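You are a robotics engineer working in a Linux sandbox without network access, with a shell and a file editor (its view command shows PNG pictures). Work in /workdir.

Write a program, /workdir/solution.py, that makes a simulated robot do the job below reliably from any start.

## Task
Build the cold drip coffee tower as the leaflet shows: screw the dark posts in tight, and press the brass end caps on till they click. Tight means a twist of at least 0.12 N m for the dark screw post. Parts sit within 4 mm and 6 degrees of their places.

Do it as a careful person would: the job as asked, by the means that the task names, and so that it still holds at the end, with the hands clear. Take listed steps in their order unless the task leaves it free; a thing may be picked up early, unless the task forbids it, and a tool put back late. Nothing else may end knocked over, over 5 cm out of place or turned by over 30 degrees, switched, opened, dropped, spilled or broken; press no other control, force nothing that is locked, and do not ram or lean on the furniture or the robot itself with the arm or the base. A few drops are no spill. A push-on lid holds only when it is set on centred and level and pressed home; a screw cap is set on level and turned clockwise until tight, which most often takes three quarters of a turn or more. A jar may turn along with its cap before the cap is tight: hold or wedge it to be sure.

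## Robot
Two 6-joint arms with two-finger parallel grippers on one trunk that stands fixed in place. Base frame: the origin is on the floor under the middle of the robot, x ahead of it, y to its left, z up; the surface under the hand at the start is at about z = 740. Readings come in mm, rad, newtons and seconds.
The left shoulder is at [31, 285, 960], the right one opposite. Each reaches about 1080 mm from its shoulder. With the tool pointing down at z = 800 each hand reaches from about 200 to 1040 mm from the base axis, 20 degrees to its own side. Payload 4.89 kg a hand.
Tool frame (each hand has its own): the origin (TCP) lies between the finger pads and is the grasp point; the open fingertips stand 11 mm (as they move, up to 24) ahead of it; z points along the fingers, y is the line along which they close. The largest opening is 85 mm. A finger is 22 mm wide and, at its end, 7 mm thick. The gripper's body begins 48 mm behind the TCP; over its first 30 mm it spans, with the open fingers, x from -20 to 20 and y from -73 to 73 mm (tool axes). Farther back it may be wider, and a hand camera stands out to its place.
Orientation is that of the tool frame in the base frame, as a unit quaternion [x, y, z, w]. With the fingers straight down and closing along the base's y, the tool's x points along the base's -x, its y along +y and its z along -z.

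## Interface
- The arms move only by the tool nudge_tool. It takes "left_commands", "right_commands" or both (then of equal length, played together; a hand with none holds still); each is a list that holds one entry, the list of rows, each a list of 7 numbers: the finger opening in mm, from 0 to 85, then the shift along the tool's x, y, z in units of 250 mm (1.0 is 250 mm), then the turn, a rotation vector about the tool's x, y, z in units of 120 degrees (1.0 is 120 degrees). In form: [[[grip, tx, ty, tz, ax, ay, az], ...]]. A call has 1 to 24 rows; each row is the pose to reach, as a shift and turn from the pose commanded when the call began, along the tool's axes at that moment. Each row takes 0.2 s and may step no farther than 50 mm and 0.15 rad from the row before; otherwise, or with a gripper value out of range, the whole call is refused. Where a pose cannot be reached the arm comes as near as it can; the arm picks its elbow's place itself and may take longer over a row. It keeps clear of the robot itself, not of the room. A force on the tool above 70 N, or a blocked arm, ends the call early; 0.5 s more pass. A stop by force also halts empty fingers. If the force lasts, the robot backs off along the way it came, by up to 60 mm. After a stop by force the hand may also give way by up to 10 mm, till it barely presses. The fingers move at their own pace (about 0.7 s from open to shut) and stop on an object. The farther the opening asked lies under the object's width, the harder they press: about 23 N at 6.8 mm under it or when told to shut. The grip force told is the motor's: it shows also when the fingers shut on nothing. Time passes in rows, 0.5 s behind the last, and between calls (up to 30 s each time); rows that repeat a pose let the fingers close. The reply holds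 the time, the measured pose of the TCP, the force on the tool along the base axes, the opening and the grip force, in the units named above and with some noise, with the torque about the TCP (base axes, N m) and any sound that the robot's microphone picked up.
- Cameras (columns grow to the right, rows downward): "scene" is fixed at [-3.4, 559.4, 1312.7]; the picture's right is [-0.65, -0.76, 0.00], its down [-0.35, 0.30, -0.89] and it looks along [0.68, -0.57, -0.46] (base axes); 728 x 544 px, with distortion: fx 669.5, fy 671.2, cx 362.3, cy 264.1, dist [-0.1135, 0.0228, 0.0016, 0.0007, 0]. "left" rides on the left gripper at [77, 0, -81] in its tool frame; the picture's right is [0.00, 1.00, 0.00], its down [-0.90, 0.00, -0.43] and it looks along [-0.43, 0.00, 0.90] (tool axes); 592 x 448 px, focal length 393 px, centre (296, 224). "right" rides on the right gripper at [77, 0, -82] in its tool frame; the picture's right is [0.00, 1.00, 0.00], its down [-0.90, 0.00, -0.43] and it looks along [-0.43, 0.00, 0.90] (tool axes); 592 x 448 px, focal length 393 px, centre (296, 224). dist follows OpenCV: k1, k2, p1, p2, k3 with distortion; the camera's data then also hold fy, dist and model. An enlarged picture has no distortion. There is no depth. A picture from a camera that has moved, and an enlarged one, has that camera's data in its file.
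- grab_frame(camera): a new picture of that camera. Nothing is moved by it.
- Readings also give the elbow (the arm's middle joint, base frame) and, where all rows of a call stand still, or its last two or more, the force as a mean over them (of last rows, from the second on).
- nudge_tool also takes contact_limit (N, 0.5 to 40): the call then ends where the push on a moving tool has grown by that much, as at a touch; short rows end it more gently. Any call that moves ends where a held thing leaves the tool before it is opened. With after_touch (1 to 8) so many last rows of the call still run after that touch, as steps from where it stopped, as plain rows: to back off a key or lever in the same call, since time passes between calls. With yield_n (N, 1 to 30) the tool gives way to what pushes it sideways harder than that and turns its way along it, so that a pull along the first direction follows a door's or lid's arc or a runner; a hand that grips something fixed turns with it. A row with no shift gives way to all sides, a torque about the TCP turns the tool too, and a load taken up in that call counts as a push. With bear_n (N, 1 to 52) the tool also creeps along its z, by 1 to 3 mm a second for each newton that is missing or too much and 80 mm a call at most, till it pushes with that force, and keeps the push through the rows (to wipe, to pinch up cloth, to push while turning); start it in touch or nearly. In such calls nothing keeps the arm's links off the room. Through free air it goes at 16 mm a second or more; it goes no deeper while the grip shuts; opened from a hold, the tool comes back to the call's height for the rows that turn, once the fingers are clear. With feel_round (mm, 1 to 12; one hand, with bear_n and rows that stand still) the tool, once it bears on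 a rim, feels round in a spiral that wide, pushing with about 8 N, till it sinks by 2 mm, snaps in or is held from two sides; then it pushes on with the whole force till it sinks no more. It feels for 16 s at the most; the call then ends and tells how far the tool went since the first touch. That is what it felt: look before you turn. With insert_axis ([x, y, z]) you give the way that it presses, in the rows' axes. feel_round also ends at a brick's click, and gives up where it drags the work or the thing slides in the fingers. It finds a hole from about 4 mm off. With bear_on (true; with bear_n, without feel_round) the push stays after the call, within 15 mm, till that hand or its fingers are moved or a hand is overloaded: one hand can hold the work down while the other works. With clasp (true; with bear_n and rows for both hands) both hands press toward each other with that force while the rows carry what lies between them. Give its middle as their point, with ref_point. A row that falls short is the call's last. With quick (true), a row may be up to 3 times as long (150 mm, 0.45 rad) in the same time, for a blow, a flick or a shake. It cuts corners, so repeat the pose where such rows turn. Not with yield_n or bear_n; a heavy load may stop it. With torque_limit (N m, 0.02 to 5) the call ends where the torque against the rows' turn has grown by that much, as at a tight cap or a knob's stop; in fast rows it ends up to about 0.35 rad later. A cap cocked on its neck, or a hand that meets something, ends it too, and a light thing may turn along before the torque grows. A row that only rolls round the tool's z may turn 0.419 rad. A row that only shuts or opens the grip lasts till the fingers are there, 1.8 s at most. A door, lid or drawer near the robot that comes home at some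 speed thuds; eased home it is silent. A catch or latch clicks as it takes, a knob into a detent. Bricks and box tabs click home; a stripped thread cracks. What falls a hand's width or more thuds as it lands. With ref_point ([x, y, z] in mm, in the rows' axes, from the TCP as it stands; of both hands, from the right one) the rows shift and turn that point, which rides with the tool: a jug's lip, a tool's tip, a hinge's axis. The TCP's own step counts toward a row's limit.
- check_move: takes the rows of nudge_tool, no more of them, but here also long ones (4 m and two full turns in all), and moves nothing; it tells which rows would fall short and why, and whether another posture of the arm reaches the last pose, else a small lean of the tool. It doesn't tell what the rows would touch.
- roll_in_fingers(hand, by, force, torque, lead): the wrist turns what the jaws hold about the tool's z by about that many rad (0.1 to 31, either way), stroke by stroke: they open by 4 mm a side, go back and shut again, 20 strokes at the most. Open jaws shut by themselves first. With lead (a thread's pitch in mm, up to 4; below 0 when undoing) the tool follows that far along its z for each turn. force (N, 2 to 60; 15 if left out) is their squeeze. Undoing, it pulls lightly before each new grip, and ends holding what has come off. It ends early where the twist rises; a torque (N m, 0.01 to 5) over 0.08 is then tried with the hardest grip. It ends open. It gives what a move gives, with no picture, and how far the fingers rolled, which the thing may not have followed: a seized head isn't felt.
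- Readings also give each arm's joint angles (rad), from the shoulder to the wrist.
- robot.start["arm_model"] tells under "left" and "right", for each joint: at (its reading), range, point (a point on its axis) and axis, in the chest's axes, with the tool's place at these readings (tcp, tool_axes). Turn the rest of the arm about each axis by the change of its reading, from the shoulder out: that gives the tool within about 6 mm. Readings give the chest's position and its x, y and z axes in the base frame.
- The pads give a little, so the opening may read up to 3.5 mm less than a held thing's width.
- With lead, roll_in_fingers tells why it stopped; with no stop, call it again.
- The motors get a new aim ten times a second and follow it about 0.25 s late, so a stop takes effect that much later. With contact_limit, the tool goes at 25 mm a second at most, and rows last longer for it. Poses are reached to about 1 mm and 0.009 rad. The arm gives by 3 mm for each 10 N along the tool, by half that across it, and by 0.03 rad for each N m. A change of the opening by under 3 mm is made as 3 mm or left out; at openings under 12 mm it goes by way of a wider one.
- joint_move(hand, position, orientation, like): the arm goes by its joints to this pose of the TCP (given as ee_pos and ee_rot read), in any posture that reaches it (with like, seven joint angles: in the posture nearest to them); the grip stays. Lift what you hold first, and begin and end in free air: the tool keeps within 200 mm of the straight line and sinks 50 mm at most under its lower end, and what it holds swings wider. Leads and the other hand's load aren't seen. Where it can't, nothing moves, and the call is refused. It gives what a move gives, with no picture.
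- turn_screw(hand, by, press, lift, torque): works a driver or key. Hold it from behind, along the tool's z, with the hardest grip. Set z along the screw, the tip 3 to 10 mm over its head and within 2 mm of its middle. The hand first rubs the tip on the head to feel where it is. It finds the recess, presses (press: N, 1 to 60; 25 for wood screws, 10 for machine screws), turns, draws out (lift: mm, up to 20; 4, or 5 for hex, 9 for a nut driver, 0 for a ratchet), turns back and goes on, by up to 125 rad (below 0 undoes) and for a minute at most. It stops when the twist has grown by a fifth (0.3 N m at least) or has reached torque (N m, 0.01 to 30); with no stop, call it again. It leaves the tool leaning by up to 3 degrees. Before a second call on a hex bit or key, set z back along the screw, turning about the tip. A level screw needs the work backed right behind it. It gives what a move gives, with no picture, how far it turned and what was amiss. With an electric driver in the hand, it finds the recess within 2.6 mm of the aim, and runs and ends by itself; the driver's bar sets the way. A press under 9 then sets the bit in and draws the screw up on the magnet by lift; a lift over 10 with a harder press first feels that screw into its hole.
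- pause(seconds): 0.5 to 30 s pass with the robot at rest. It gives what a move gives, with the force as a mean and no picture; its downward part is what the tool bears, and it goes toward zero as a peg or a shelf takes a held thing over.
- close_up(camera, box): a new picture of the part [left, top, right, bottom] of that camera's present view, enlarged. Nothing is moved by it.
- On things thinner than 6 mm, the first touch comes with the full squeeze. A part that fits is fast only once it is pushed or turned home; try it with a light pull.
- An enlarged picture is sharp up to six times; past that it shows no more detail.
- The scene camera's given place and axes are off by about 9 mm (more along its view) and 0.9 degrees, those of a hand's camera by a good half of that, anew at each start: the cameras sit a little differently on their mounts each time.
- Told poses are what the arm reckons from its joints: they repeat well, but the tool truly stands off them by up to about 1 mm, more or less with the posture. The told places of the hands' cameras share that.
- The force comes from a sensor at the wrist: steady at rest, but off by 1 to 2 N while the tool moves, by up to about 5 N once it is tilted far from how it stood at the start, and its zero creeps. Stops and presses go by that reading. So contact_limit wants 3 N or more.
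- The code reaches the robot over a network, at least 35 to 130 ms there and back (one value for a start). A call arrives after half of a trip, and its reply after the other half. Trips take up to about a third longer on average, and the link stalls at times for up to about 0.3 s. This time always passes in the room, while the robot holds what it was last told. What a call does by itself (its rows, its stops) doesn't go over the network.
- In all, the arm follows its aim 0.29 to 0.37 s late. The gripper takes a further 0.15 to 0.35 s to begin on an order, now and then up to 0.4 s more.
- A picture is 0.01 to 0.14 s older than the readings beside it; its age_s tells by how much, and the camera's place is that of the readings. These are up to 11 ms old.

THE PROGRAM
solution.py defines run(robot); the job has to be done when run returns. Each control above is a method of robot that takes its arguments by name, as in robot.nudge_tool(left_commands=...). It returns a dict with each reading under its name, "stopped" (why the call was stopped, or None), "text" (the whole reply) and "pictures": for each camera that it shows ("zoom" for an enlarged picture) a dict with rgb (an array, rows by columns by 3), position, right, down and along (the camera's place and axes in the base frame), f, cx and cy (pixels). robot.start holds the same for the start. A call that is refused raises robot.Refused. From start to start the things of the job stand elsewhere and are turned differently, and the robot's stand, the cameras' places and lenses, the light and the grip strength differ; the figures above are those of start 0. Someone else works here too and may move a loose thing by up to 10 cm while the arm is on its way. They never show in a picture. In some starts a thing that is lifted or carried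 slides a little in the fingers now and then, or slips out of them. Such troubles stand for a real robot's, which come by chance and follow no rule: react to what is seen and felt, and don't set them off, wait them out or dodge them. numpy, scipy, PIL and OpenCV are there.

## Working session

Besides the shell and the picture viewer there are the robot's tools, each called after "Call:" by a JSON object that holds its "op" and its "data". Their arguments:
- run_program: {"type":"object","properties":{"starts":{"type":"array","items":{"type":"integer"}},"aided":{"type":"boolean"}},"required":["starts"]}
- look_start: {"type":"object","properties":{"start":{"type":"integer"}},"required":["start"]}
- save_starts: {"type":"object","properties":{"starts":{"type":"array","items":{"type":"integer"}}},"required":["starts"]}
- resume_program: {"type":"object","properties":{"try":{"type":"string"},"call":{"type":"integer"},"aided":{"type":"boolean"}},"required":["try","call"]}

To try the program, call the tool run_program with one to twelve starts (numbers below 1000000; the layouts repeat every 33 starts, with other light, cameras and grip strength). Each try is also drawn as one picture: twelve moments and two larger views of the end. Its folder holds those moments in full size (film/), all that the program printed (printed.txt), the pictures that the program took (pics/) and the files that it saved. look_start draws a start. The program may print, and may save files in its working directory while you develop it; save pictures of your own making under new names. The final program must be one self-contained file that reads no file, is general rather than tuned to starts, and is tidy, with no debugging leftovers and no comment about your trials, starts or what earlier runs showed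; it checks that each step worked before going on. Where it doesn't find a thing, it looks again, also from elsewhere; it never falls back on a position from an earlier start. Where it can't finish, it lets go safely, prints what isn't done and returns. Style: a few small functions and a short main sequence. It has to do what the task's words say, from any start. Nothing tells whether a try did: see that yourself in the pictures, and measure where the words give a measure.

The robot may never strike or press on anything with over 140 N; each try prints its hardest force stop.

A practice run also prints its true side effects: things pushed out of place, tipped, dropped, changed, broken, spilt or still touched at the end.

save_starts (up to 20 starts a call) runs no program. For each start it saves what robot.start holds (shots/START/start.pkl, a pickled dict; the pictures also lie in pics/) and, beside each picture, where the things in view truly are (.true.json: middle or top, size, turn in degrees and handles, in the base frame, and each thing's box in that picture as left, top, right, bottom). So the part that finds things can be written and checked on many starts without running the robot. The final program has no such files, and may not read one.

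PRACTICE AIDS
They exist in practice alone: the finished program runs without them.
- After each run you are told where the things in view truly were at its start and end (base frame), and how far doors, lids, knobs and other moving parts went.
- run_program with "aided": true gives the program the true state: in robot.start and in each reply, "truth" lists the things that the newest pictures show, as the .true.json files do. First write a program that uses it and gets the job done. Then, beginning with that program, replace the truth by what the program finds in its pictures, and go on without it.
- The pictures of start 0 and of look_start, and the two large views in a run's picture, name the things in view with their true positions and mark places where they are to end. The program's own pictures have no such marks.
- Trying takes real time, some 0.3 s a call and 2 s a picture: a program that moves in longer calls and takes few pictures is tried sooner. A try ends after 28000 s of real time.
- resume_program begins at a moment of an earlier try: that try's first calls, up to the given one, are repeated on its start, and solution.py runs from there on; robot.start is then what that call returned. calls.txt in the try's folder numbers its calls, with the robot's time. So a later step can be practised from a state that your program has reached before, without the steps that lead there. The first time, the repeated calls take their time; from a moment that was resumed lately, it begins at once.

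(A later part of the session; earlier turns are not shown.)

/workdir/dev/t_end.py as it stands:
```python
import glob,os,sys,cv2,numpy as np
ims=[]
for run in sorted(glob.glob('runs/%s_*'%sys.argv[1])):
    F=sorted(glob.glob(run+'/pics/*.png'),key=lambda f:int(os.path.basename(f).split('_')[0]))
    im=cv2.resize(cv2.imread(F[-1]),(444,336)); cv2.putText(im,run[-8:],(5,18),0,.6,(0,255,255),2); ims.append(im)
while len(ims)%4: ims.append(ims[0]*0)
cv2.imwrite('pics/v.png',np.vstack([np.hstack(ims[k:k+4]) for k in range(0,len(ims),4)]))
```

View /workdir/pics/v.png

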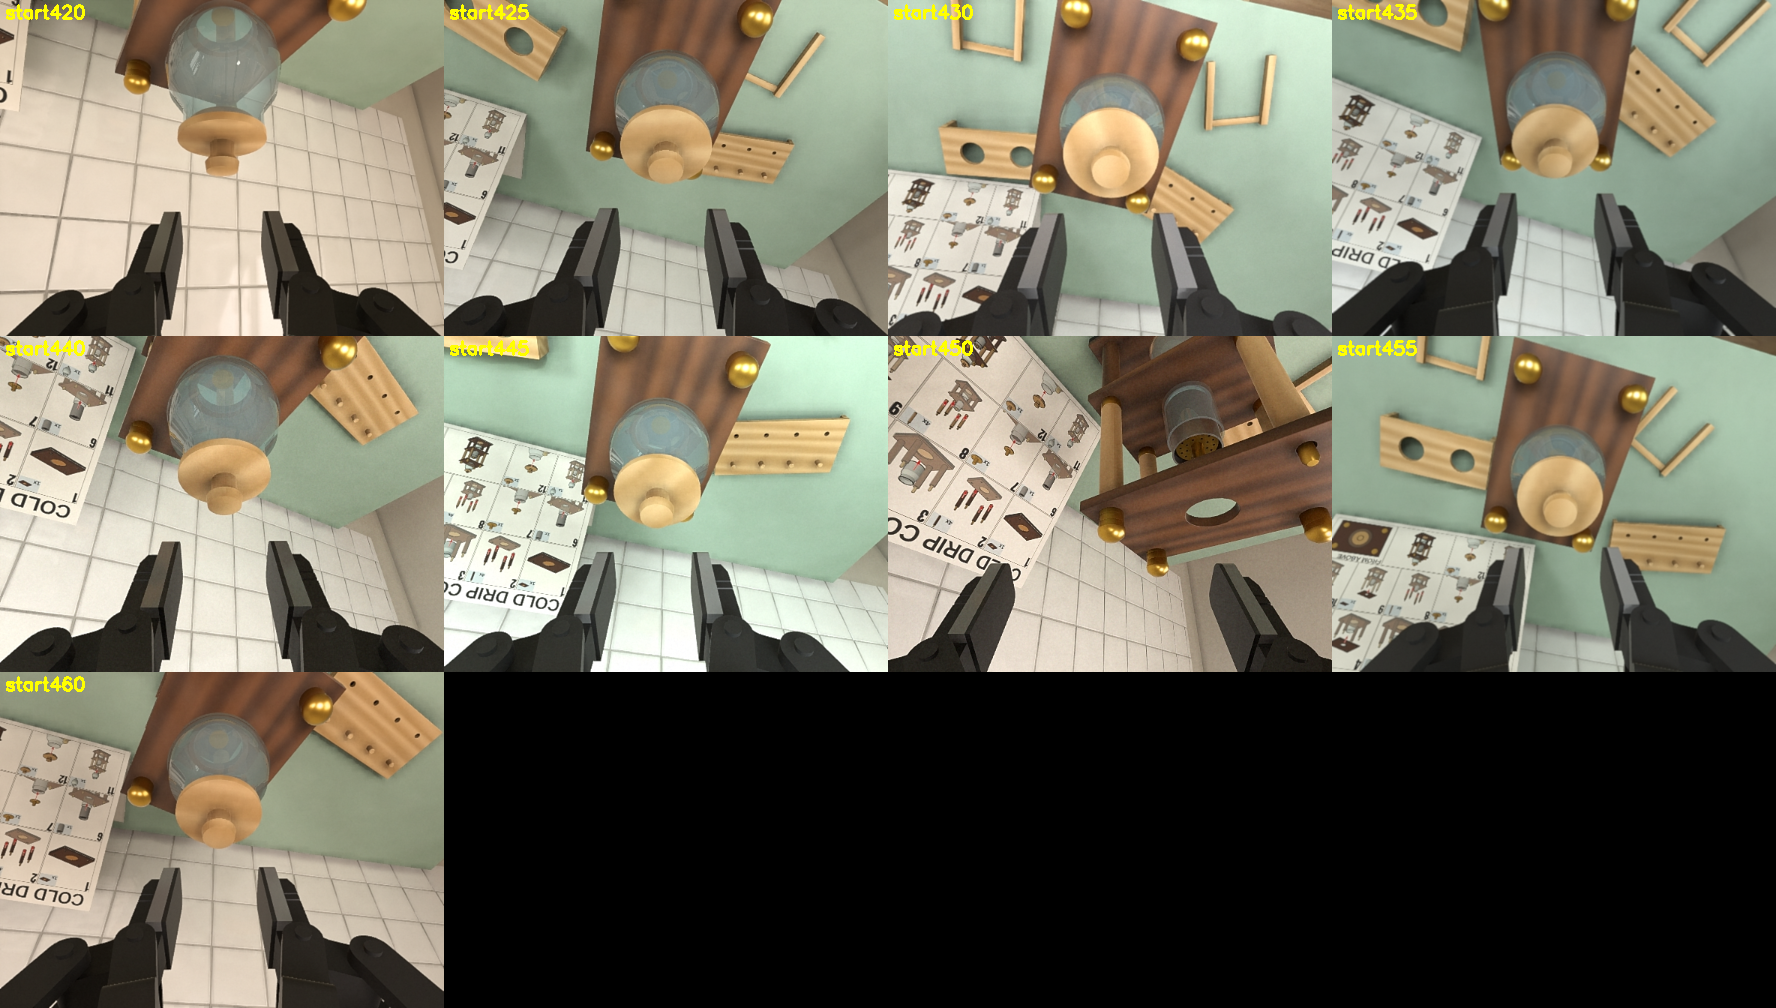

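```bash
cd /workdir && cp solution.py /tmp/final_038.py && cp -r dev /tmp/dev_038
```

```text
(no output)
```

Call:
{"op": "run_program", "data": {"starts": [483,500,503,506,509,512,515,518,521,524,527,530], "aided": false}}

```text
start 483: the program ran to its end; ended at 2533 s after 1000 calls; force stops 0; side effects: none; picture: runs/038_start483/film.png
truly, at the start (base frame, mm): drip tower base middle [893.0, -40.0, 750.0], turned -4.0 degrees; pale long post middle [898.0, 264.0, 838.0], turned -89.0 degrees; pale long post middle [899.0, 208.0, 838.0], turned -89.0 degrees; pale long post middle [900.0, 152.0, 838.0], turned -89.0 degrees; pale long post middle [901.0, 96.0, 838.0], turned -89.0 degrees; tower plate middle [707.0, 166.0, 759.0], turned -76.0 degrees; tower plate middle [708.0, -264.0, 759.0], turned -76.0 degrees; coffee carafe middle [866.0, -478.0, 778.0], turned -120.0 degrees; glass funnel middle [718.0, -67.0, 783.0], turned -3.0 degrees; coffee basket middle [998.0, -218.0, 775.0], turned 81.0 degrees; drip screen middle [1004.0, -373.0, 751.0], turned 168.0 degrees; water globe middle [879.0, -284.0, 811.0], turned -98.0 degrees; globe lid middle [690.0, -489.0, 757.0], turned -68.0 degrees; dark screw post middle [838.0, 262.0, 821.0], turned -89.0 degrees; brass end cap middle [632.0, 377.0, 752.0], turned -84.0 degrees; dark screw post middle [839.0, 207.0, 821.0], turned -89.0 degrees
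truly, at the end (base frame, mm): drip tower base middle [888.0, -36.0, 750.0], turned -9.0 degrees; pale long post middle [966.0, -3.0, 954.0], turned -100.0 degrees; pale long post middle [824.0, 20.0, 954.0], turned -99.0 degrees; pale long post middle [809.0, -69.0, 954.0], turned -100.0 degrees; pale long post middle [951.0, -92.0, 954.0], turned -99.0 degrees; tower plate middle [887.0, -35.0, 1015.0], turned -9.0 degrees; tower plate middle [888.0, -36.0, 870.0], turned -9.0 degrees; coffee carafe middle [888.0, -37.0, 794.0], turned -104.0 degrees; glass funnel middle [888.0, -37.0, 888.0], turned 3.0 degrees; coffee basket middle [888.0, -37.0, 914.0], turned 93.0 degrees; drip screen middle [888.0, -37.0, 951.0], turned -171.0 degrees; water globe middle [886.0, -36.0, 1043.0], turned -84.0 degrees; globe lid middle [887.0, -35.0, 1116.0], turned -32.0 degrees; dark screw post middle [809.0, -69.0, 821.0], turned -51.0 degrees; brass end cap middle [824.0, 20.0, 1033.0], turned -104.0 degrees; dark screw post middle [824.0, 20.0, 821.0], turned -94.0 degrees
Trouble: the part slipped out of the fingers.
Trouble: the part slipped out of the fingers.
The tower is built.

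start 500: the program ran to its end; ended at 2003 s after 711 calls; force stops 0; side effects: none; picture: runs/038_start500/film.png
truly, at the start (base frame, mm): drip tower base middle [620.0, -24.0, 750.0], turned -6.0 degrees; pale long post middle [728.0, 307.0, 838.0], turned -70.0 degrees; pale long post middle [747.0, 255.0, 838.0], turned -70.0 degrees; pale long post middle [766.0, 202.0, 838.0], turned -70.0 degrees; pale long post middle [785.0, 149.0, 838.0], turned -70.0 degrees; tower plate middle [538.0, 238.0, 759.0], turned -87.0 degrees; tower plate middle [515.0, -223.0, 759.0], turned -93.0 degrees; coffee carafe middle [718.0, -479.0, 778.0], turned -7.0 degrees; glass funnel middle [477.0, -32.0, 783.0], turned 59.0 degrees; coffee basket middle [800.0, -307.0, 775.0], turned 52.0 degrees; drip screen middle [830.0, -187.0, 751.0], turned -44.0 degrees; water globe middle [690.0, -259.0, 811.0], turned -94.0 degrees; globe lid middle [551.0, -381.0, 757.0], turned -136.0 degrees; dark screw post middle [672.0, 287.0, 821.0], turned -70.0 degrees; brass end cap middle [588.0, 391.0, 752.0], turned -58.0 degrees; dark screw post middle [691.0, 234.0, 821.0], turned -70.0 degrees
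truly, at the end (base frame, mm): drip tower base middle [616.0, -24.0, 750.0], turned -9.0 degrees; pale long post middle [551.0, 32.0, 954.0], turned -99.0 degrees; pale long post middle [537.0, -57.0, 954.0], turned -99.0 degrees; pale long post middle [680.0, -80.0, 954.0], turned -100.0 degrees; pale long post middle [694.0, 9.0, 954.0], turned -84.0 degrees; tower plate middle [615.0, -24.0, 1015.0], turned 171.0 degrees; tower plate middle [615.0, -24.0, 870.0], turned -9.0 degrees; coffee carafe middle [616.0, -24.0, 794.0], turned 29.0 degrees; glass funnel middle [617.0, -23.0, 888.0], turned 49.0 degrees; coffee basket middle [616.0, -23.0, 914.0], turned 73.0 degrees; drip screen middle [615.0, -24.0, 951.0], turned -23.0 degrees; water globe middle [616.0, -25.0, 1043.0], turned -69.0 degrees; globe lid middle [616.0, -24.0, 1116.0], turned -100.0 degrees; dark screw post middle [537.0, -57.0, 821.0], turned -63.0 degrees; brass end cap middle [551.0, 32.0, 1033.0], turned -98.0 degrees; dark screw post middle [552.0, 32.0, 821.0], turned -79.0 degrees
The tower is built.

start 503: the program ran to its end; ended at 2002 s after 745 calls; force stops 0; side effects: none; picture: runs/038_start503/film.png
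truly, at the start (base frame, mm): drip tower base middle [788.0, 20.0, 750.0], turned -16.0 degrees; pale long post middle [882.0, 340.0, 838.0], turned -84.0 degrees; pale long post middle [888.0, 284.0, 838.0], turned -84.0 degrees; pale long post middle [893.0, 228.0, 838.0], turned -84.0 degrees; pale long post middle [899.0, 173.0, 838.0], turned -84.0 degrees; tower plate middle [635.0, 229.0, 759.0], turned -87.0 degrees; tower plate middle [628.0, -199.0, 759.0], turned -88.0 degrees; coffee carafe middle [905.0, -424.0, 778.0], turned -19.0 degrees; glass funnel middle [751.0, -184.0, 770.0], turned 101.0 degrees; coffee basket middle [787.0, -378.0, 775.0], turned 98.0 degrees; drip screen middle [943.0, -258.0, 751.0], turned -57.0 degrees; water globe middle [825.0, -267.0, 811.0], turned -90.0 degrees; globe lid middle [616.0, -452.0, 757.0], turned 171.0 degrees; dark screw post middle [822.0, 334.0, 821.0], turned -84.0 degrees; brass end cap middle [616.0, 387.0, 752.0], turned -114.0 degrees; dark screw post middle [828.0, 278.0, 821.0], turned -84.0 degrees
truly, at the end (base frame, mm): drip tower base middle [786.0, 21.0, 750.0], turned -16.0 degrees; pale long post middle [868.0, 45.0, 954.0], turned -91.0 degrees; pale long post middle [729.0, 84.0, 954.0], turned -91.0 degrees; pale long post middle [705.0, -3.0, 954.0], turned -105.0 degrees; tower plate middle [787.0, 21.0, 1015.0], turned -16.0 degrees; tower plate middle [786.0, 21.0, 870.0], turned -16.0 degrees; coffee carafe middle [787.0, 22.0, 794.0], turned 55.0 degrees; glass funnel middle [787.0, 21.0, 888.0], turned -157.0 degrees; coffee basket middle [787.0, 21.0, 914.0], turned 127.0 degrees; water globe middle [786.0, 20.0, 1043.0], turned -61.0 degrees; globe lid middle [786.0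, 21.0, 1116.0], turned -145.0 degrees; dark screw post middle [705.0, -3.0, 821.0], turned -106.0 degrees; brass end cap middle [843.0, -42.0, 1033.0], turned -148.0 degrees; dark screw post middle [729.0, 84.0, 821.0], turned -104.0 degrees; brass end cap middle [729.0, 84.0, 1033.0], turned 29.0 degrees; dark screw post middle [843.0, -42.0, 821.0], turned -102.0 degrees
The tower is built.

start 506: the program ran to its end; ended at 2690 s after 1054 calls; force stops 0; side effects: none; picture: runs/038_start506/film.png
truly, at the start (base frame, mm): drip tower base middle [884.0, 10.0, 750.0], turned -177.0 degrees; pale long post middle [952.0, 411.0, 838.0], turned -99.0 degrees; pale long post middle [943.0, 356.0, 838.0], turned -99.0 degrees; pale long post middle [935.0, 301.0, 838.0], turned -99.0 degrees; pale long post middle [926.0, 245.0, 838.0], turned -99.0 degrees; tower plate middle [696.0, 243.0, 759.0], turned -96.0 degrees; tower plate middle [689.0, -188.0, 759.0], turned -100.0 degrees; coffee carafe middle [837.0, -348.0, 778.0], turned -96.0 degrees; glass funnel middle [839.0, 113.0, 783.0], turned 139.0 degrees; coffee basket middle [955.0, -424.0, 775.0], turned -67.0 degrees; drip screen middle [976.0, -118.0, 751.0], turned 14.0 degrees; water globe middle [867.0, -237.0, 811.0], turned -84.0 degrees; globe lid middle [730.0, -366.0, 757.0], turned -48.0 degrees; dark screw post middle [893.0, 421.0, 821.0], turned -99.0 degrees; brass end cap middle [695.0, 451.0, 752.0], turned -58.0 degrees; dark screw post middle [884.0, 365.0, 821.0], turned -99.0 degrees
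truly, at the end (base frame, mm): drip tower base middle [883.0, 10.0, 750.0], turned -177.0 degrees; pale long post middle [808.0, 51.0, 954.0], turned -117.0 degrees; pale long post middle [813.0, -39.0, 954.0], turned -147.0 degrees; pale long post middle [953.0, 58.0, 954.0], turned -147.0 degrees; pale long post middle [957.0, -31.0, 954.0], turned -146.0 degrees; tower plate middle [882.0, 10.0, 870.0], turned -177.0 degrees; tower plate middle [882.0, 10.0, 1015.0], turned 3.0 degrees; coffee carafe middle [883.0, 9.0, 794.0], turned -12.0 degrees; glass funnel middle [883.0, 11.0, 888.0], turned -174.0 degrees; coffee basket middle [883.0, 11.0, 914.0], turned -48.0 degrees; drip screen middle [882.0, 11.0, 951.0], turned 47.0 degrees; water globe middle [881.0, 9.0, 1043.0], turned -71.0 degrees; globe lid middle [882.0, 9.0, 1116.0], turned -12.0 degrees; dark screw post middle [809.0, 51.0, 821.0], turned -117.0 degrees; brass end cap middle [813.0, -39.0, 1033.0], turned -101.0 degrees; dark screw post middle [813.0, -39.0, 821.0], turned -102.0 degrees
Trouble: the part slipped out of the fingers.
Trouble: the part slipped out of the fingers.
Trouble: the part slipped out of the fingers.
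The tower is built.

start 509: the program ran to its end; ended at 1974 s after 714 calls; force stops 0; side effects: none; picture: runs/038_start509/film.png
truly, at the start (base frame, mm): drip tower base middle [739.0, -168.0, 750.0], turned -160.0 degrees; pale long post middle [860.0, 202.0, 838.0], turned -86.0 degrees; pale long post middle [864.0, 146.0, 838.0], turned -86.0 degrees; pale long post middle [867.0, 90.0, 838.0], turned -86.0 degrees; pale long post middle [871.0, 34.0, 838.0], turned -86.0 degrees; tower plate middle [650.0, 59.0, 759.0], turned -96.0 degrees; tower plate middle [622.0, -378.0, 759.0], turned -87.0 degrees; coffee carafe middle [925.0, -571.0, 778.0], turned 63.0 degrees; glass funnel middle [882.0, -292.0, 770.0], turned 27.0 degrees; coffee basket middle [941.0, -476.0, 775.0], turned 108.0 degrees; drip screen middle [692.0, -602.0, 751.0], turned -58.0 degrees; water globe middle [802.0, -469.0, 811.0], turned -73.0 degrees; globe lid middle [607.0, -526.0, 757.0], turned 98.0 degrees; dark screw post middle [800.0, 197.0, 821.0], turned -86.0 degrees; brass end cap middle [631.0, 266.0, 752.0], turned -79.0 degrees; dark screw post middle [804.0, 142.0, 821.0], turned -86.0 degrees
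truly, at the end (base frame, mm): drip tower base middle [739.0, -171.0, 750.0], turned -162.0 degrees; pale long post middle [684.0, -236.0, 954.0], turned -116.0 degrees; pale long post middle [656.0, -151.0, 954.0], turned -116.0 degrees; pale long post middle [793.0, -106.0, 954.0], turned -102.0 degrees; pale long post middle [821.0, -191.0, 954.0], turned -102.0 degrees; tower plate middle [738.0, -171.0, 870.0], turned -162.0 degrees; tower plate middle [738.0, -171.0, 1015.0], turned 18.0 degrees; coffee carafe middle [740.0, -170.0, 794.0], turned 67.0 degrees; glass funnel middle [739.0, -171.0, 888.0], turned 78.0 degrees; coffee basket middle [739.0, -172.0, 914.0], turned 127.0 degrees; drip screen middle [739.0, -171.0, 951.0], turned -25.0 degrees; water globe middle [739.0, -171.0, 1043.0], turned -42.0 degrees; globe lid middle [739.0, -172.0, 1116.0], turned 132.0 degrees; dark screw post middle [656.0, -150.0, 821.0], turned -111.0 degrees; brass end cap middle [793.0, -106.0, 1033.0], turned -108.0 degrees; dark screw post middle [684.0, -236.0, 821.0], turned -102.0 degrees
The tower is built.

start 512: the program ran to its end; ended at 2043 s after 736 calls; force stops 0; side effects: none; picture: runs/038_start512/film.png
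truly, at the start (base frame, mm): drip tower base middle [776.0, 13.0, 750.0], turned -22.0 degrees; pale long post middle [901.0, 336.0, 838.0], turned -87.0 degrees; pale long post middle [904.0, 281.0, 838.0], turned -87.0 degrees; pale long post middle [907.0, 225.0, 838.0], turned -87.0 degrees; pale long post middle [910.0, 169.0, 838.0], turned -87.0 degrees; tower plate middle [690.0, 220.0, 759.0], turned -90.0 degrees; tower plate middle [676.0, -253.0, 759.0], turned -101.0 degrees; coffee carafe middle [964.0, -383.0, 778.0], turned -31.0 degrees; glass funnel middle [984.0, -282.0, 783.0], turned -178.0 degrees; coffee basket middle [819.0, -471.0, 775.0], turned 117.0 degrees; drip screen middle [981.0, -206.0, 751.0], turned 73.0 degrees; water globe middle [846.0, -252.0, 811.0], turned -101.0 degrees; globe lid middle [700.0, -459.0, 757.0], turned 129.0 degrees; dark screw post middle [841.0, 333.0, 821.0], turned -87.0 degrees; brass end cap middle [645.0, 354.0, 752.0], turned -65.0 degrees; dark screw post middle [844.0, 277.0, 821.0], turned -87.0 degrees
truly, at the end (base frame, mm): drip tower base middle [773.0, 16.0, 750.0], turned -26.0 degrees; pale long post middle [858.0, 26.0, 954.0], turned -86.0 degrees; pale long post middle [819.0, -55.0, 954.0], turned -116.0 degrees; pale long post middle [728.0, 88.0, 954.0], turned -101.0 degrees; pale long post middle [689.0, 7.0, 954.0], turned -100.0 degrees; tower plate middle [773.0, 16.0, 1015.0], turned -26.0 degrees; tower plate middle [773.0, 16.0, 870.0], turned -25.0 degrees; coffee carafe middle [773.0, 16.0, 794.0], turned -72.0 degrees; glass funnel middle [773.0, 15.0, 888.0], turned -157.0 degrees; coffee basket middle [774.0, 16.0, 914.0], turned 151.0 degrees; drip screen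 middle [773.0, 15.0, 951.0], turned 123.0 degrees; water globe middle [774.0, 15.0, 1043.0], turned -71.0 degrees; globe lid middle [773.0, 15.0, 1116.0], turned 161.0 degrees; dark screw post middle [689.0, 7.0, 821.0], turned -108.0 degrees; brass end cap middle [858.0, 26.0, 1033.0], turned -90.0 degrees; dark screw post middle [728.0, 88.0, 821.0], turned -95.0 degrees
The tower is built.

start 515: the program ran to its end; ended at 2204 s after 807 calls; force stops 0; side effects: none; picture: runs/038_start515/film.png
truly, at the start (base frame, mm): drip tower base middle [689.0, -21.0, 750.0], turned 162.0 degrees; pale long post middle [908.0, 349.0, 838.0], turned -61.0 degrees; pale long post middle [935.0, 299.0, 838.0], turned -61.0 degrees; pale long post middle [962.0, 250.0, 838.0], turned -61.0 degrees; pale long post middle [988.0, 201.0, 838.0], turned -61.0 degrees; tower plate middle [698.0, 190.0, 759.0], turned -84.0 degrees; tower plate middle [624.0, -262.0, 759.0], turned -82.0 degrees; coffee carafe middle [930.0, -315.0, 778.0], turned 169.0 degrees; glass funnel middle [679.0, -23.0, 799.0], turned -50.0 degrees; coffee basket middle [859.0, -412.0, 775.0], turned 89.0 degrees; drip screen middle [697.0, -489.0, 751.0], turned 26.0 degrees; water globe middle [881.0, 42.0, 803.0], turned 42.0 degrees; globe lid middle [844.0, -524.0, 757.0], turned -143.0 degrees; dark screw post middle [855.0, 320.0, 821.0], turned -61.0 degrees; brass end cap middle [693.0, 407.0, 752.0], turned -93.0 degrees; dark screw post middle [882.0, 271.0, 821.0], turned -61.0 degrees
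truly, at the end (base frame, mm): drip tower base middle [685.0, -21.0, 750.0], turned 160.0 degrees; pale long post middle [768.0, -4.0, 954.0], turned -95.0 degrees; pale long post middle [738.0, -89.0, 954.0], turned -95.0 degrees; pale long post middle [632.0, 45.0, 954.0], turned -80.0 degrees; pale long post middle [602.0, -40.0, 954.0], turned -80.0 degrees; tower plate middle [685.0, -22.0, 1015.0], turned -20.0 degrees; tower plate middle [685.0, -22.0, 870.0], turned -20.0 degrees; coffee carafe middle [687.0, -22.0, 794.0], turned 180.0 degrees; glass funnel middle [686.0, -22.0, 888.0], turned -52.0 degrees; coffee basket middle [685.0, -22.0, 914.0], turned 111.0 degrees; drip screen middle [685.0, -21.0, 951.0], turned 66.0 degrees; water globe middle [685.0, -23.0, 1043.0], turned 37.0 degrees; globe lid middle [686.0, -23.0, 1116.0], turned -103.0 degrees; dark screw post middle [768.0, -3.0, 821.0], turned -30.0 degrees; brass end cap middle [632.0, 45.0, 1033.0], turned -126.0 degrees; dark screw post middle [738.0, -88.0, 821.0], turned 1.0 degrees
Trouble: the fingers did not close on the part.
The tower is built.

start 518: the program ran to its end; ended at 2036 s after 775 calls; force stops 0; side effects: none; picture: runs/038_start518/film.png
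truly, at the start (base frame, mm): drip tower base middle [560.0, -54.0, 750.0], turned -89.0 degrees; pale long post middle [838.0, 170.0, 838.0], turned -127.0 degrees; pale long post middle [804.0, 125.0, 838.0], turned -127.0 degrees; pale long post middle [770.0, 81.0, 838.0], turned -127.0 degrees; pale long post middle [736.0, 36.0, 838.0], turned -127.0 degrees; tower plate middle [545.0, 169.0, 759.0], turned -88.0 degrees; tower plate middle [586.0, -264.0, 759.0], turned -85.0 degrees; coffee carafe middle [674.0, -552.0, 778.0], turned -145.0 degrees; glass funnel middle [797.0, -103.0, 783.0], turned 21.0 degrees; coffee basket middle [578.0, -423.0, 775.0], turned 169.0 degrees; drip screen middle [556.0, -578.0, 751.0], turned -55.0 degrees; water globe middle [809.0, -468.0, 803.0], turned 156.0 degrees; globe lid middle [484.0, -420.0, 757.0], turned 177.0 degrees; dark screw post middle [790.0, 206.0, 821.0], turned -127.0 degrees; brass end cap middle [497.0, 352.0, 752.0], turned -112.0 degrees; dark screw post middle [756.0, 162.0, 821.0], turned -127.0 degrees
truly, at the end (base frame, mm): drip tower base middle [559.0, -55.0, 750.0], turned -89.0 degrees; pale long post middle [603.0, 17.0, 954.0], turned -149.0 degrees; pale long post middle [513.0, 16.0, 954.0], turned -151.0 degrees; pale long post middle [515.0, -128.0, 954.0], turned -150.0 degrees; pale long post middle [604.0, -126.0, 954.0], turned -136.0 degrees; tower plate middle [559.0, -55.0, 1015.0], turned -90.0 degrees; tower plate middle [559.0, -56.0, 870.0], turned -90.0 degrees; coffee carafe middle [560.0, -55.0, 794.0], turned -99.0 degrees; glass funnel middle [559.0, -55.0, 888.0], turned 36.0 degrees; coffee basket middle [559.0, -55.0, 914.0], turned -145.0 degrees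; drip screen middle [559.0, -54.0, 951.0], turned 6.0 degrees; water globe middle [559.0, -55.0, 1043.0], turned -174.0 degrees; globe lid middle [559.0, -54.0, 1116.0], turned -138.0 degrees; dark screw post middle [513.0, 17.0, 821.0], turned -116.0 degrees; brass end cap middle [515.0, -128.0, 1033.0], turned -162.0 degrees; dark screw post middle [515.0, -127.0, 821.0], turned -149.0 degrees
Trouble: the fingers did not close on the part.
The tower is built.

start 521: the program ran to its end; ended at 2004 s after 711 calls; force stops 0; side effects: none; picture: runs/038_start521/film.png
truly, at the start (base frame, mm): drip tower base middle [616.0, -143.0, 750.0], turned -178.0 degrees; pale long post middle [840.0, 248.0, 838.0], turned -79.0 degrees; pale long post middle [850.0, 193.0, 838.0], turned -79.0 degrees; pale long post middle [860.0, 138.0, 838.0], turned -79.0 degrees; pale long post middle [871.0, 83.0, 838.0], turned -79.0 degrees; tower plate middle [594.0, 74.0, 759.0], turned -115.0 degrees; tower plate middle [526.0, -323.0, 759.0], turned -92.0 degrees; coffee carafe middle [817.0, -505.0, 778.0], turned 158.0 degrees; glass funnel middle [498.0, -483.0, 783.0], turned 24.0 degrees; coffee basket middle [818.0, -403.0, 775.0], turned -180.0 degrees; drip screen middle [618.0, -455.0, 751.0], turned -95.0 degrees; water globe middle [833.0, -285.0, 803.0], turned -92.0 degrees; globe lid middle [611.0, -582.0, 757.0], turned -49.0 degrees; dark screw post middle [781.0, 237.0, 821.0], turned -79.0 degrees; brass end cap middle [512.0, 265.0, 752.0], turned -104.0 degrees; dark screw post middle [791.0, 182.0, 821.0], turned -79.0 degrees
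truly, at the end (base frame, mm): drip tower base middle [612.0, -141.0, 750.0], turned 179.0 degrees; pale long post middle [683.0, -187.0, 954.0], turned -105.0 degrees; pale long post middle [685.0, -98.0, 954.0], turned -105.0 degrees; pale long post middle [539.0, -185.0, 954.0], turned -106.0 degrees; pale long post middle [541.0, -96.0, 954.0], turned -106.0 degrees; tower plate middle [613.0, -142.0, 870.0], turned 180.0 degrees; tower plate middle [612.0, -141.0, 1015.0], turned -1.0 degrees; coffee carafe middle [613.0, -141.0, 794.0], turned -172.0 degrees; glass funnel middle [613.0, -141.0, 888.0], turned 69.0 degrees; coffee basket middle [613.0, -141.0, 914.0], turned -150.0 degrees; drip screen middle [613.0, -141.0, 951.0], turned -66.0 degrees; water globe middle [613.0, -141.0, 1043.0], turned -78.0 degrees; globe lid middle [614.0, -141.0, 1116.0], turned -4.0 degrees; dark screw post middle [540.0, -185.0, 821.0], turned -76.0 degrees; brass end cap middle [683.0, -187.0, 1033.0], turned -135.0 degrees; dark screw post middle [541.0, -95.0, 821.0], turned -72.0 degrees
The tower is built.

start 524: the program ran to its end; ended at 2384 s after 886 calls; force stops 0; side effects: none; picture: runs/038_start524/film.png
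truly, at the start (base frame, mm): drip tower base middle [677.0, 19.0, 750.0], turned -169.0 degrees; pale long post middle [890.0, 349.0, 838.0], turned -76.0 degrees; pale long post middle [904.0, 295.0, 838.0], turned -76.0 degrees; pale long post middle [917.0, 241.0, 838.0], turned -76.0 degrees; pale long post middle [930.0, 186.0, 838.0], turned -76.0 degrees; tower plate middle [664.0, 211.0, 759.0], turned -90.0 degrees; tower plate middle [625.0, -210.0, 759.0], turned -88.0 degrees; coffee carafe middle [883.0, -67.0, 778.0], turned -172.0 degrees; glass funnel middle [848.0, 49.0, 783.0], turned -105.0 degrees; coffee basket middle [901.0, -373.0, 775.0], turned -120.0 degrees; drip screen middle [759.0, -387.0, 751.0], turned -117.0 degrees; water globe middle [774.0, -270.0, 811.0], turned -104.0 degrees; globe lid middle [647.0, -384.0, 757.0], turned -98.0 degrees; dark screw post middle [832.0, 335.0, 821.0], turned -76.0 degrees; brass end cap middle [674.0, 365.0, 752.0], turned -116.0 degrees; dark screw post middle [845.0, 281.0, 821.0], turned -76.0 degrees
truly, at the end (base frame, mm): drip tower base middle [674.0, 21.0, 750.0], turned -169.0 degrees; pale long post middle [753.0, -10.0, 954.0], turned -108.0 degrees; pale long post middle [735.0, 79.0, 954.0], turned -93.0 degrees; pale long post middle [612.0, -37.0, 954.0], turned -108.0 degrees; pale long post middle [594.0, 51.0, 954.0], turned -94.0 degrees; tower plate middle [673.0, 21.0, 870.0], turned -169.0 degrees; tower plate middle [674.0, 21.0, 1015.0], turned -169.0 degrees; coffee carafe middle [674.0, 21.0, 794.0], turned -165.0 degrees; glass funnel middle [673.0, 20.0, 888.0], turned -108.0 degrees; coffee basket middle [674.0, 21.0, 914.0], turned -79.0 degrees; drip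 screen middle [673.0, 21.0, 951.0], turned -76.0 degrees; water globe middle [673.0, 21.0, 1043.0], turned -77.0 degrees; globe lid middle [674.0, 20.0, 1116.0], turned -56.0 degrees; dark screw post middle [594.0, 51.0, 821.0], turned -104.0 degrees; brass end cap middle [735.0, 79.0, 1033.0], turned -136.0 degrees; dark screw post middle [612.0, -37.0, 821.0], turned 108.0 degrees
Trouble: the part slipped out of the fingers.
Trouble: the part slipped out of the fingers.
The tower is built.

start 527: the program ran to its end; ended at 2546 s after 967 calls; force stops 0; side effects: none; picture: runs/038_start527/film.png
truly, at the start (base frame, mm): drip tower base middle [771.0, -110.0, 750.0], turned 7.0 degrees; pale long post middle [912.0, 223.0, 838.0], turned -107.0 degrees; pale long post middle [896.0, 169.0, 838.0], turned -107.0 degrees; pale long post middle [880.0, 116.0, 838.0], turned -107.0 degrees; pale long post middle [863.0, 62.0, 838.0], turned -107.0 degrees; tower plate middle [629.0, 125.0, 759.0], turned -94.0 degrees; tower plate middle [629.0, -356.0, 759.0], turned -101.0 degrees; coffee carafe middle [782.0, -649.0, 778.0], turned -120.0 degrees; glass funnel middle [920.0, -249.0, 783.0], turned -41.0 degrees; coffee basket middle [917.0, -342.0, 775.0], turned -153.0 degrees; drip screen middle [711.0, -549.0, 751.0], turned -154.0 degrees; water globe middle [812.0, -363.0, 811.0], turned -76.0 degrees; globe lid middle [911.0, -505.0, 757.0], turned -94.0 degrees; dark screw post middle [855.0, 240.0, 821.0], turned -107.0 degrees; brass end cap middle [732.0, 269.0, 752.0], turned -64.0 degrees; dark screw post middle [839.0, 187.0, 821.0], turned -107.0 degrees
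truly, at the end (base frame, mm): drip tower base middle [765.0, -111.0, 750.0], turned 4.0 degrees; pale long post middle [690.0, -71.0, 954.0], turned -131.0 degrees; pale long post middle [696.0, -161.0, 954.0], turned -145.0 degrees; pale long post middle [833.0, -61.0, 954.0], turned -116.0 degrees; pale long post middle [840.0, -150.0, 954.0], turned -116.0 degrees; tower plate middle [765.0, -111.0, 870.0], turned -176.0 degrees; tower plate middle [765.0, -111.0, 1015.0], turned -176.0 degrees; coffee carafe middle [766.0, -111.0, 794.0], turned -84.0 degrees; glass funnel middle [765.0, -111.0, 888.0], turned -37.0 degrees; coffee basket middle [764.0, -112.0, 914.0], turned -135.0 degrees; water globe middle [765.0, -110.0, 1043.0], turned -58.0 degrees; globe lid middle [764.0, -111.0, 1116.0], turned -58.0 degrees; dark screw post middle [696.0, -161.0, 821.0], turned -85.0 degrees; brass end cap middle [833.0, -61.0, 1033.0], turned -97.0 degrees; dark screw post middle [833.0, -61.0, 821.0], turned -116.0 degrees; brass end cap middle [690.0, -71.0, 1033.0], turned 92.0 degrees
Trouble: the part slipped out of the fingers.
Trouble: the part slipped out of the fingers.
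The tower is built.

start 530: the program ran to its end; ended at 2213 s after 817 calls; force stops 0; side effects: none; picture: runs/038_start530/film.png
truly, at the start (base frame, mm): drip tower base middle [767.0, -46.0, 750.0], turned -109.0 degrees; pale long post middle [806.0, 283.0, 838.0], turned -89.0 degrees; pale long post middle [807.0, 227.0, 838.0], turned -89.0 degrees; pale long post middle [808.0, 171.0, 838.0], turned -89.0 degrees; pale long post middle [808.0, 115.0, 838.0], turned -89.0 degrees; tower plate middle [581.0, 163.0, 759.0], turned -87.0 degrees; tower plate middle [577.0, -286.0, 759.0], turned -79.0 degrees; coffee carafe middle [888.0, -341.0, 778.0], turned -113.0 degrees; glass funnel middle [800.0, -533.0, 783.0], turned 65.0 degrees; coffee basket middle [545.0, -589.0, 775.0], turned -108.0 degrees; drip screen middle [617.0, -5.0, 751.0], turned -4.0 degrees; water globe middle [690.0, -527.0, 803.0], turned 137.0 degrees; globe lid middle [572.0, -467.0, 757.0], turned 176.0 degrees; dark screw post middle [746.0, 283.0, 821.0], turned -89.0 degrees; brass end cap middle [542.0, 321.0, 752.0], turned -69.0 degrees; dark screw post middle [747.0, 227.0, 821.0], turned -89.0 degrees
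truly, at the end (base frame, mm): drip tower base middle [762.0, -45.0, 750.0], turned -120.0 degrees; pale long post middle [837.0, -5.0, 954.0], turned -90.0 degrees; pale long post middle [759.0, 40.0, 954.0], turned -106.0 degrees; pale long post middle [687.0, -84.0, 954.0], turned -104.0 degrees; pale long post middle [765.0, -130.0, 954.0], turned -105.0 degrees; tower plate middle [762.0, -45.0, 870.0], turned -120.0 degrees; tower plate middle [762.0, -45.0, 1015.0], turned -120.0 degrees; coffee carafe middle [761.0, -44.0, 794.0], turned -98.0 degrees; glass funnel middle [762.0, -45.0, 888.0], turned 109.0 degrees; coffee basket middle [763.0, -45.0, 914.0], turned -48.0 degrees; drip screen middle [762.0, -45.0, 951.0], turned -4.0 degrees; water globe middle [762.0, -45.0, 1043.0], turned -178.0 degrees; globe lid middle [762.0, -45.0, 1116.0], turned -139.0 degrees; dark screw post middle [687.0, -84.0, 821.0], turned -121.0 degrees; brass end cap middle [837.0, -5.0, 1033.0], turned -102.0 degrees; dark screw post middle [760.0, 40.0, 821.0], turned -89.0 degrees
Trouble: the dark post is not seen in its place.
The tower is built.
```

```bash
cd /workdir && cmp solution.py runs/038_start530/solution.py && echo identical; python dev/t_end.py 038; grep -h Trouble runs/038_*/printed.txt | sort | uniq -c; grep -l slipped runs/038_*/printed.txt | wc -l
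cat > /tmp/m.py <<'E'
import glob,os,cv2,numpy as np
ims=[]
for run in ('runs/038_start503','runs/038_start527'):
    F=sorted(glob.glob(run+'/pics/*.png'),key=lambda f:int(os.path.basename(f).split('_')[0]))
    for f in F[-42:-22:2]:
        im=cv2.resize(cv2.imread(f),(355,269)); cv2.putText(im,run[-3:]+' '+os.path.basename(f),(5,18),0,.55,(0,255,255),2); ims.append(im)
cv2.imwrite('pics/v2.png',np.vstack([np.hstack(ims[k:k+5]) for k in range(0,len(ims),5)]))
E
python /tmp/m.py; grep -nE "open\(|imwrite|imread|pickle|truth|\.json|np\.save|np\.load|debug|TODO|start [0-9]|trial" solution.py; grep -n "TIGHT" solution.py; sed -n '/^def twist_taken/,/^def press_home/p' solution.py
```

```text
identical
      1 Trouble: the dark post is not seen in its place.
      2 Trouble: the fingers did not close on the part.
      9 Trouble: the part slipped out of the fingers.
4
1596:PITCH, THREAD, TIGHT = 1.25, 8.0, 0.2     # the dark posts' thread: mm a turn, length, and N m to reach
1685:        if hand.twist - slack > TIGHT:
1707:        stopped = hand.play([hand.pose] + [at(a) for a in angles], torque_limit=TIGHT)
1712:            if twist_taken(hand, foot, slack) > 0.85 * TIGHT:
def twist_taken(hand, foot, slack):
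    """Turns on in small steps till the twist seems to be there; opens, and gives how much of it that took away."""
    for _ in range(12):
        if hand.twist - slack > TIGHT:
            break
        hand.play([pose(foot) @ upright(0, 0, 0, -0.04) @ pose(-foot) @ hand.pose])
    twist = hand.twist
    hand.set_grip(OPEN_ON_POST)
    return twist - hand.twist


def screw_tight(hand, foot, stroke):
    """Turns the post that stands between the fingers clockwise, stroke by stroke, till it is tight."""
    start, turned, slack = hand.pose, 0.0, hand.twist

    def at(angle):
        sunk = min(PITCH * (turned + angle) / (2 * np.pi), THREAD)
        return pose(foot - UP * sunk) @ upright(0, 0, 0, -angle) @ pose(-foot) @ start

    def reached():
        return wrap(yaw_of(start) - yaw_of(hand.pose) - stroke / 2) + stroke / 2

    angles = np.linspace(0, stroke, int(stroke / 0.13) + 2)[1:]
    while turned < 1.5 * 2 * np.pi * THREAD / PITCH:
        hand.grip = 0.0
        stopped = hand.play([hand.pose] + [at(a) for a in angles], torque_limit=TIGHT)
        if abs(hand.width - 22) > 3:
            raise Trouble('the post is no longer between the fingers')
        if stopped:
            hand.play([moved(hand.pose, (at(reached()) - hand.pose)[:3, 3] * [1, 1, 0])])
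            if twist_taken(hand, foot, slack) > 0.85 * TIGHT:
                return
        hand.set_grip(OPEN_ON_POST)
        angle, start = reached(), raised(start, -max(hand.slide, 0) * (turned == 0))
        hand.play([raised(at(a), -PITCH * (angle - a) / (2 * np.pi)) for a in np.linspace(angle, 0, len(angles) + 2)[1:]])
        turned, slack = turned + angle, hand.twist
    raise Trouble('the post does not get tight')


def press_home(hand):
```

View /workdir/pics/v.png

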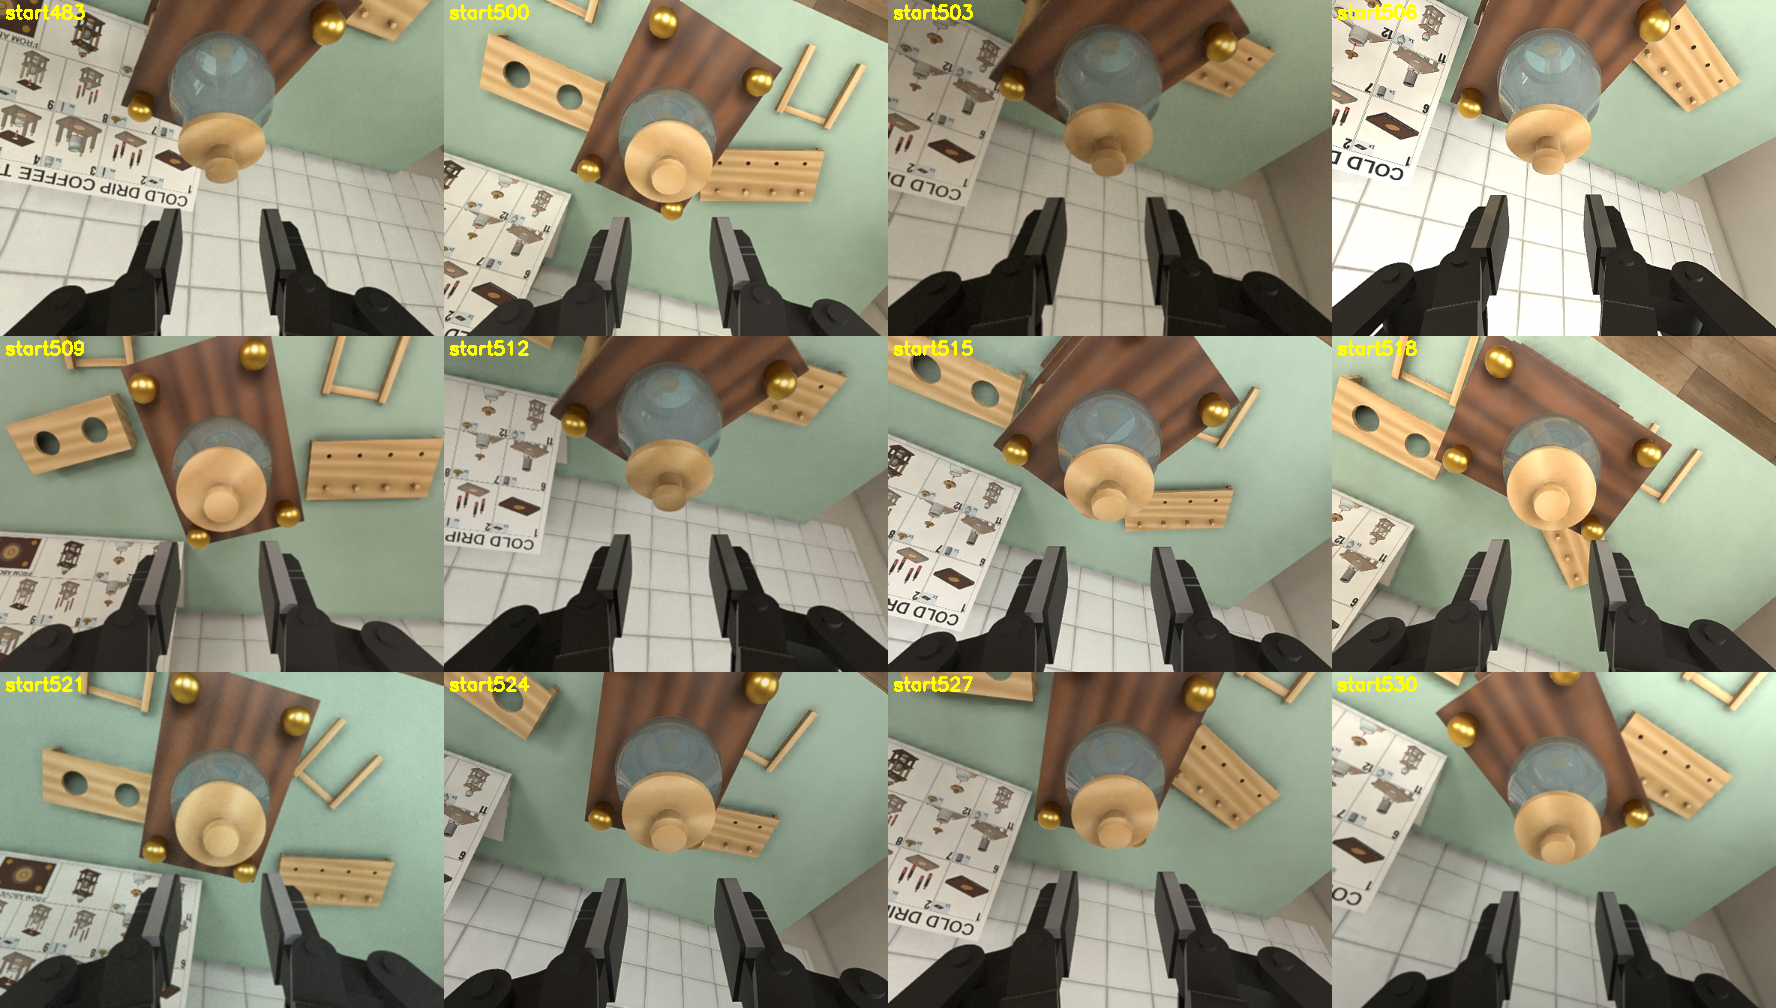

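View /workdir/pics/v2.png

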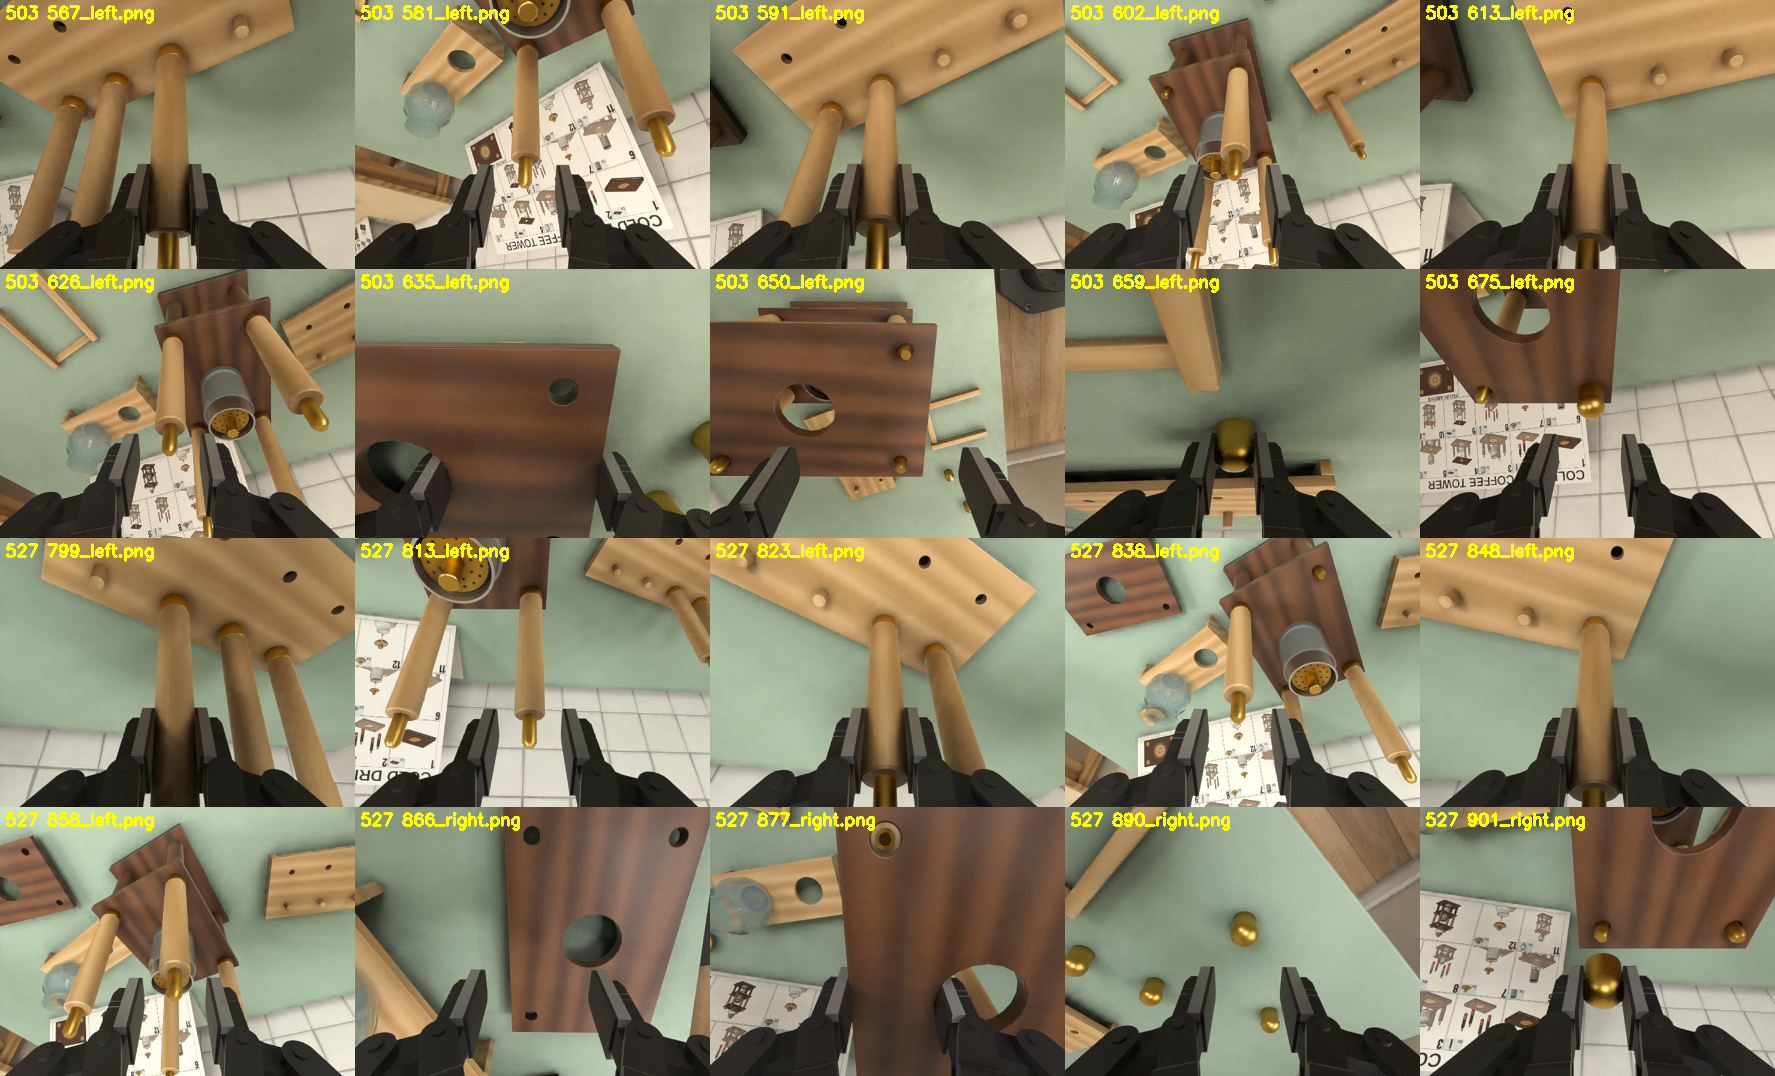

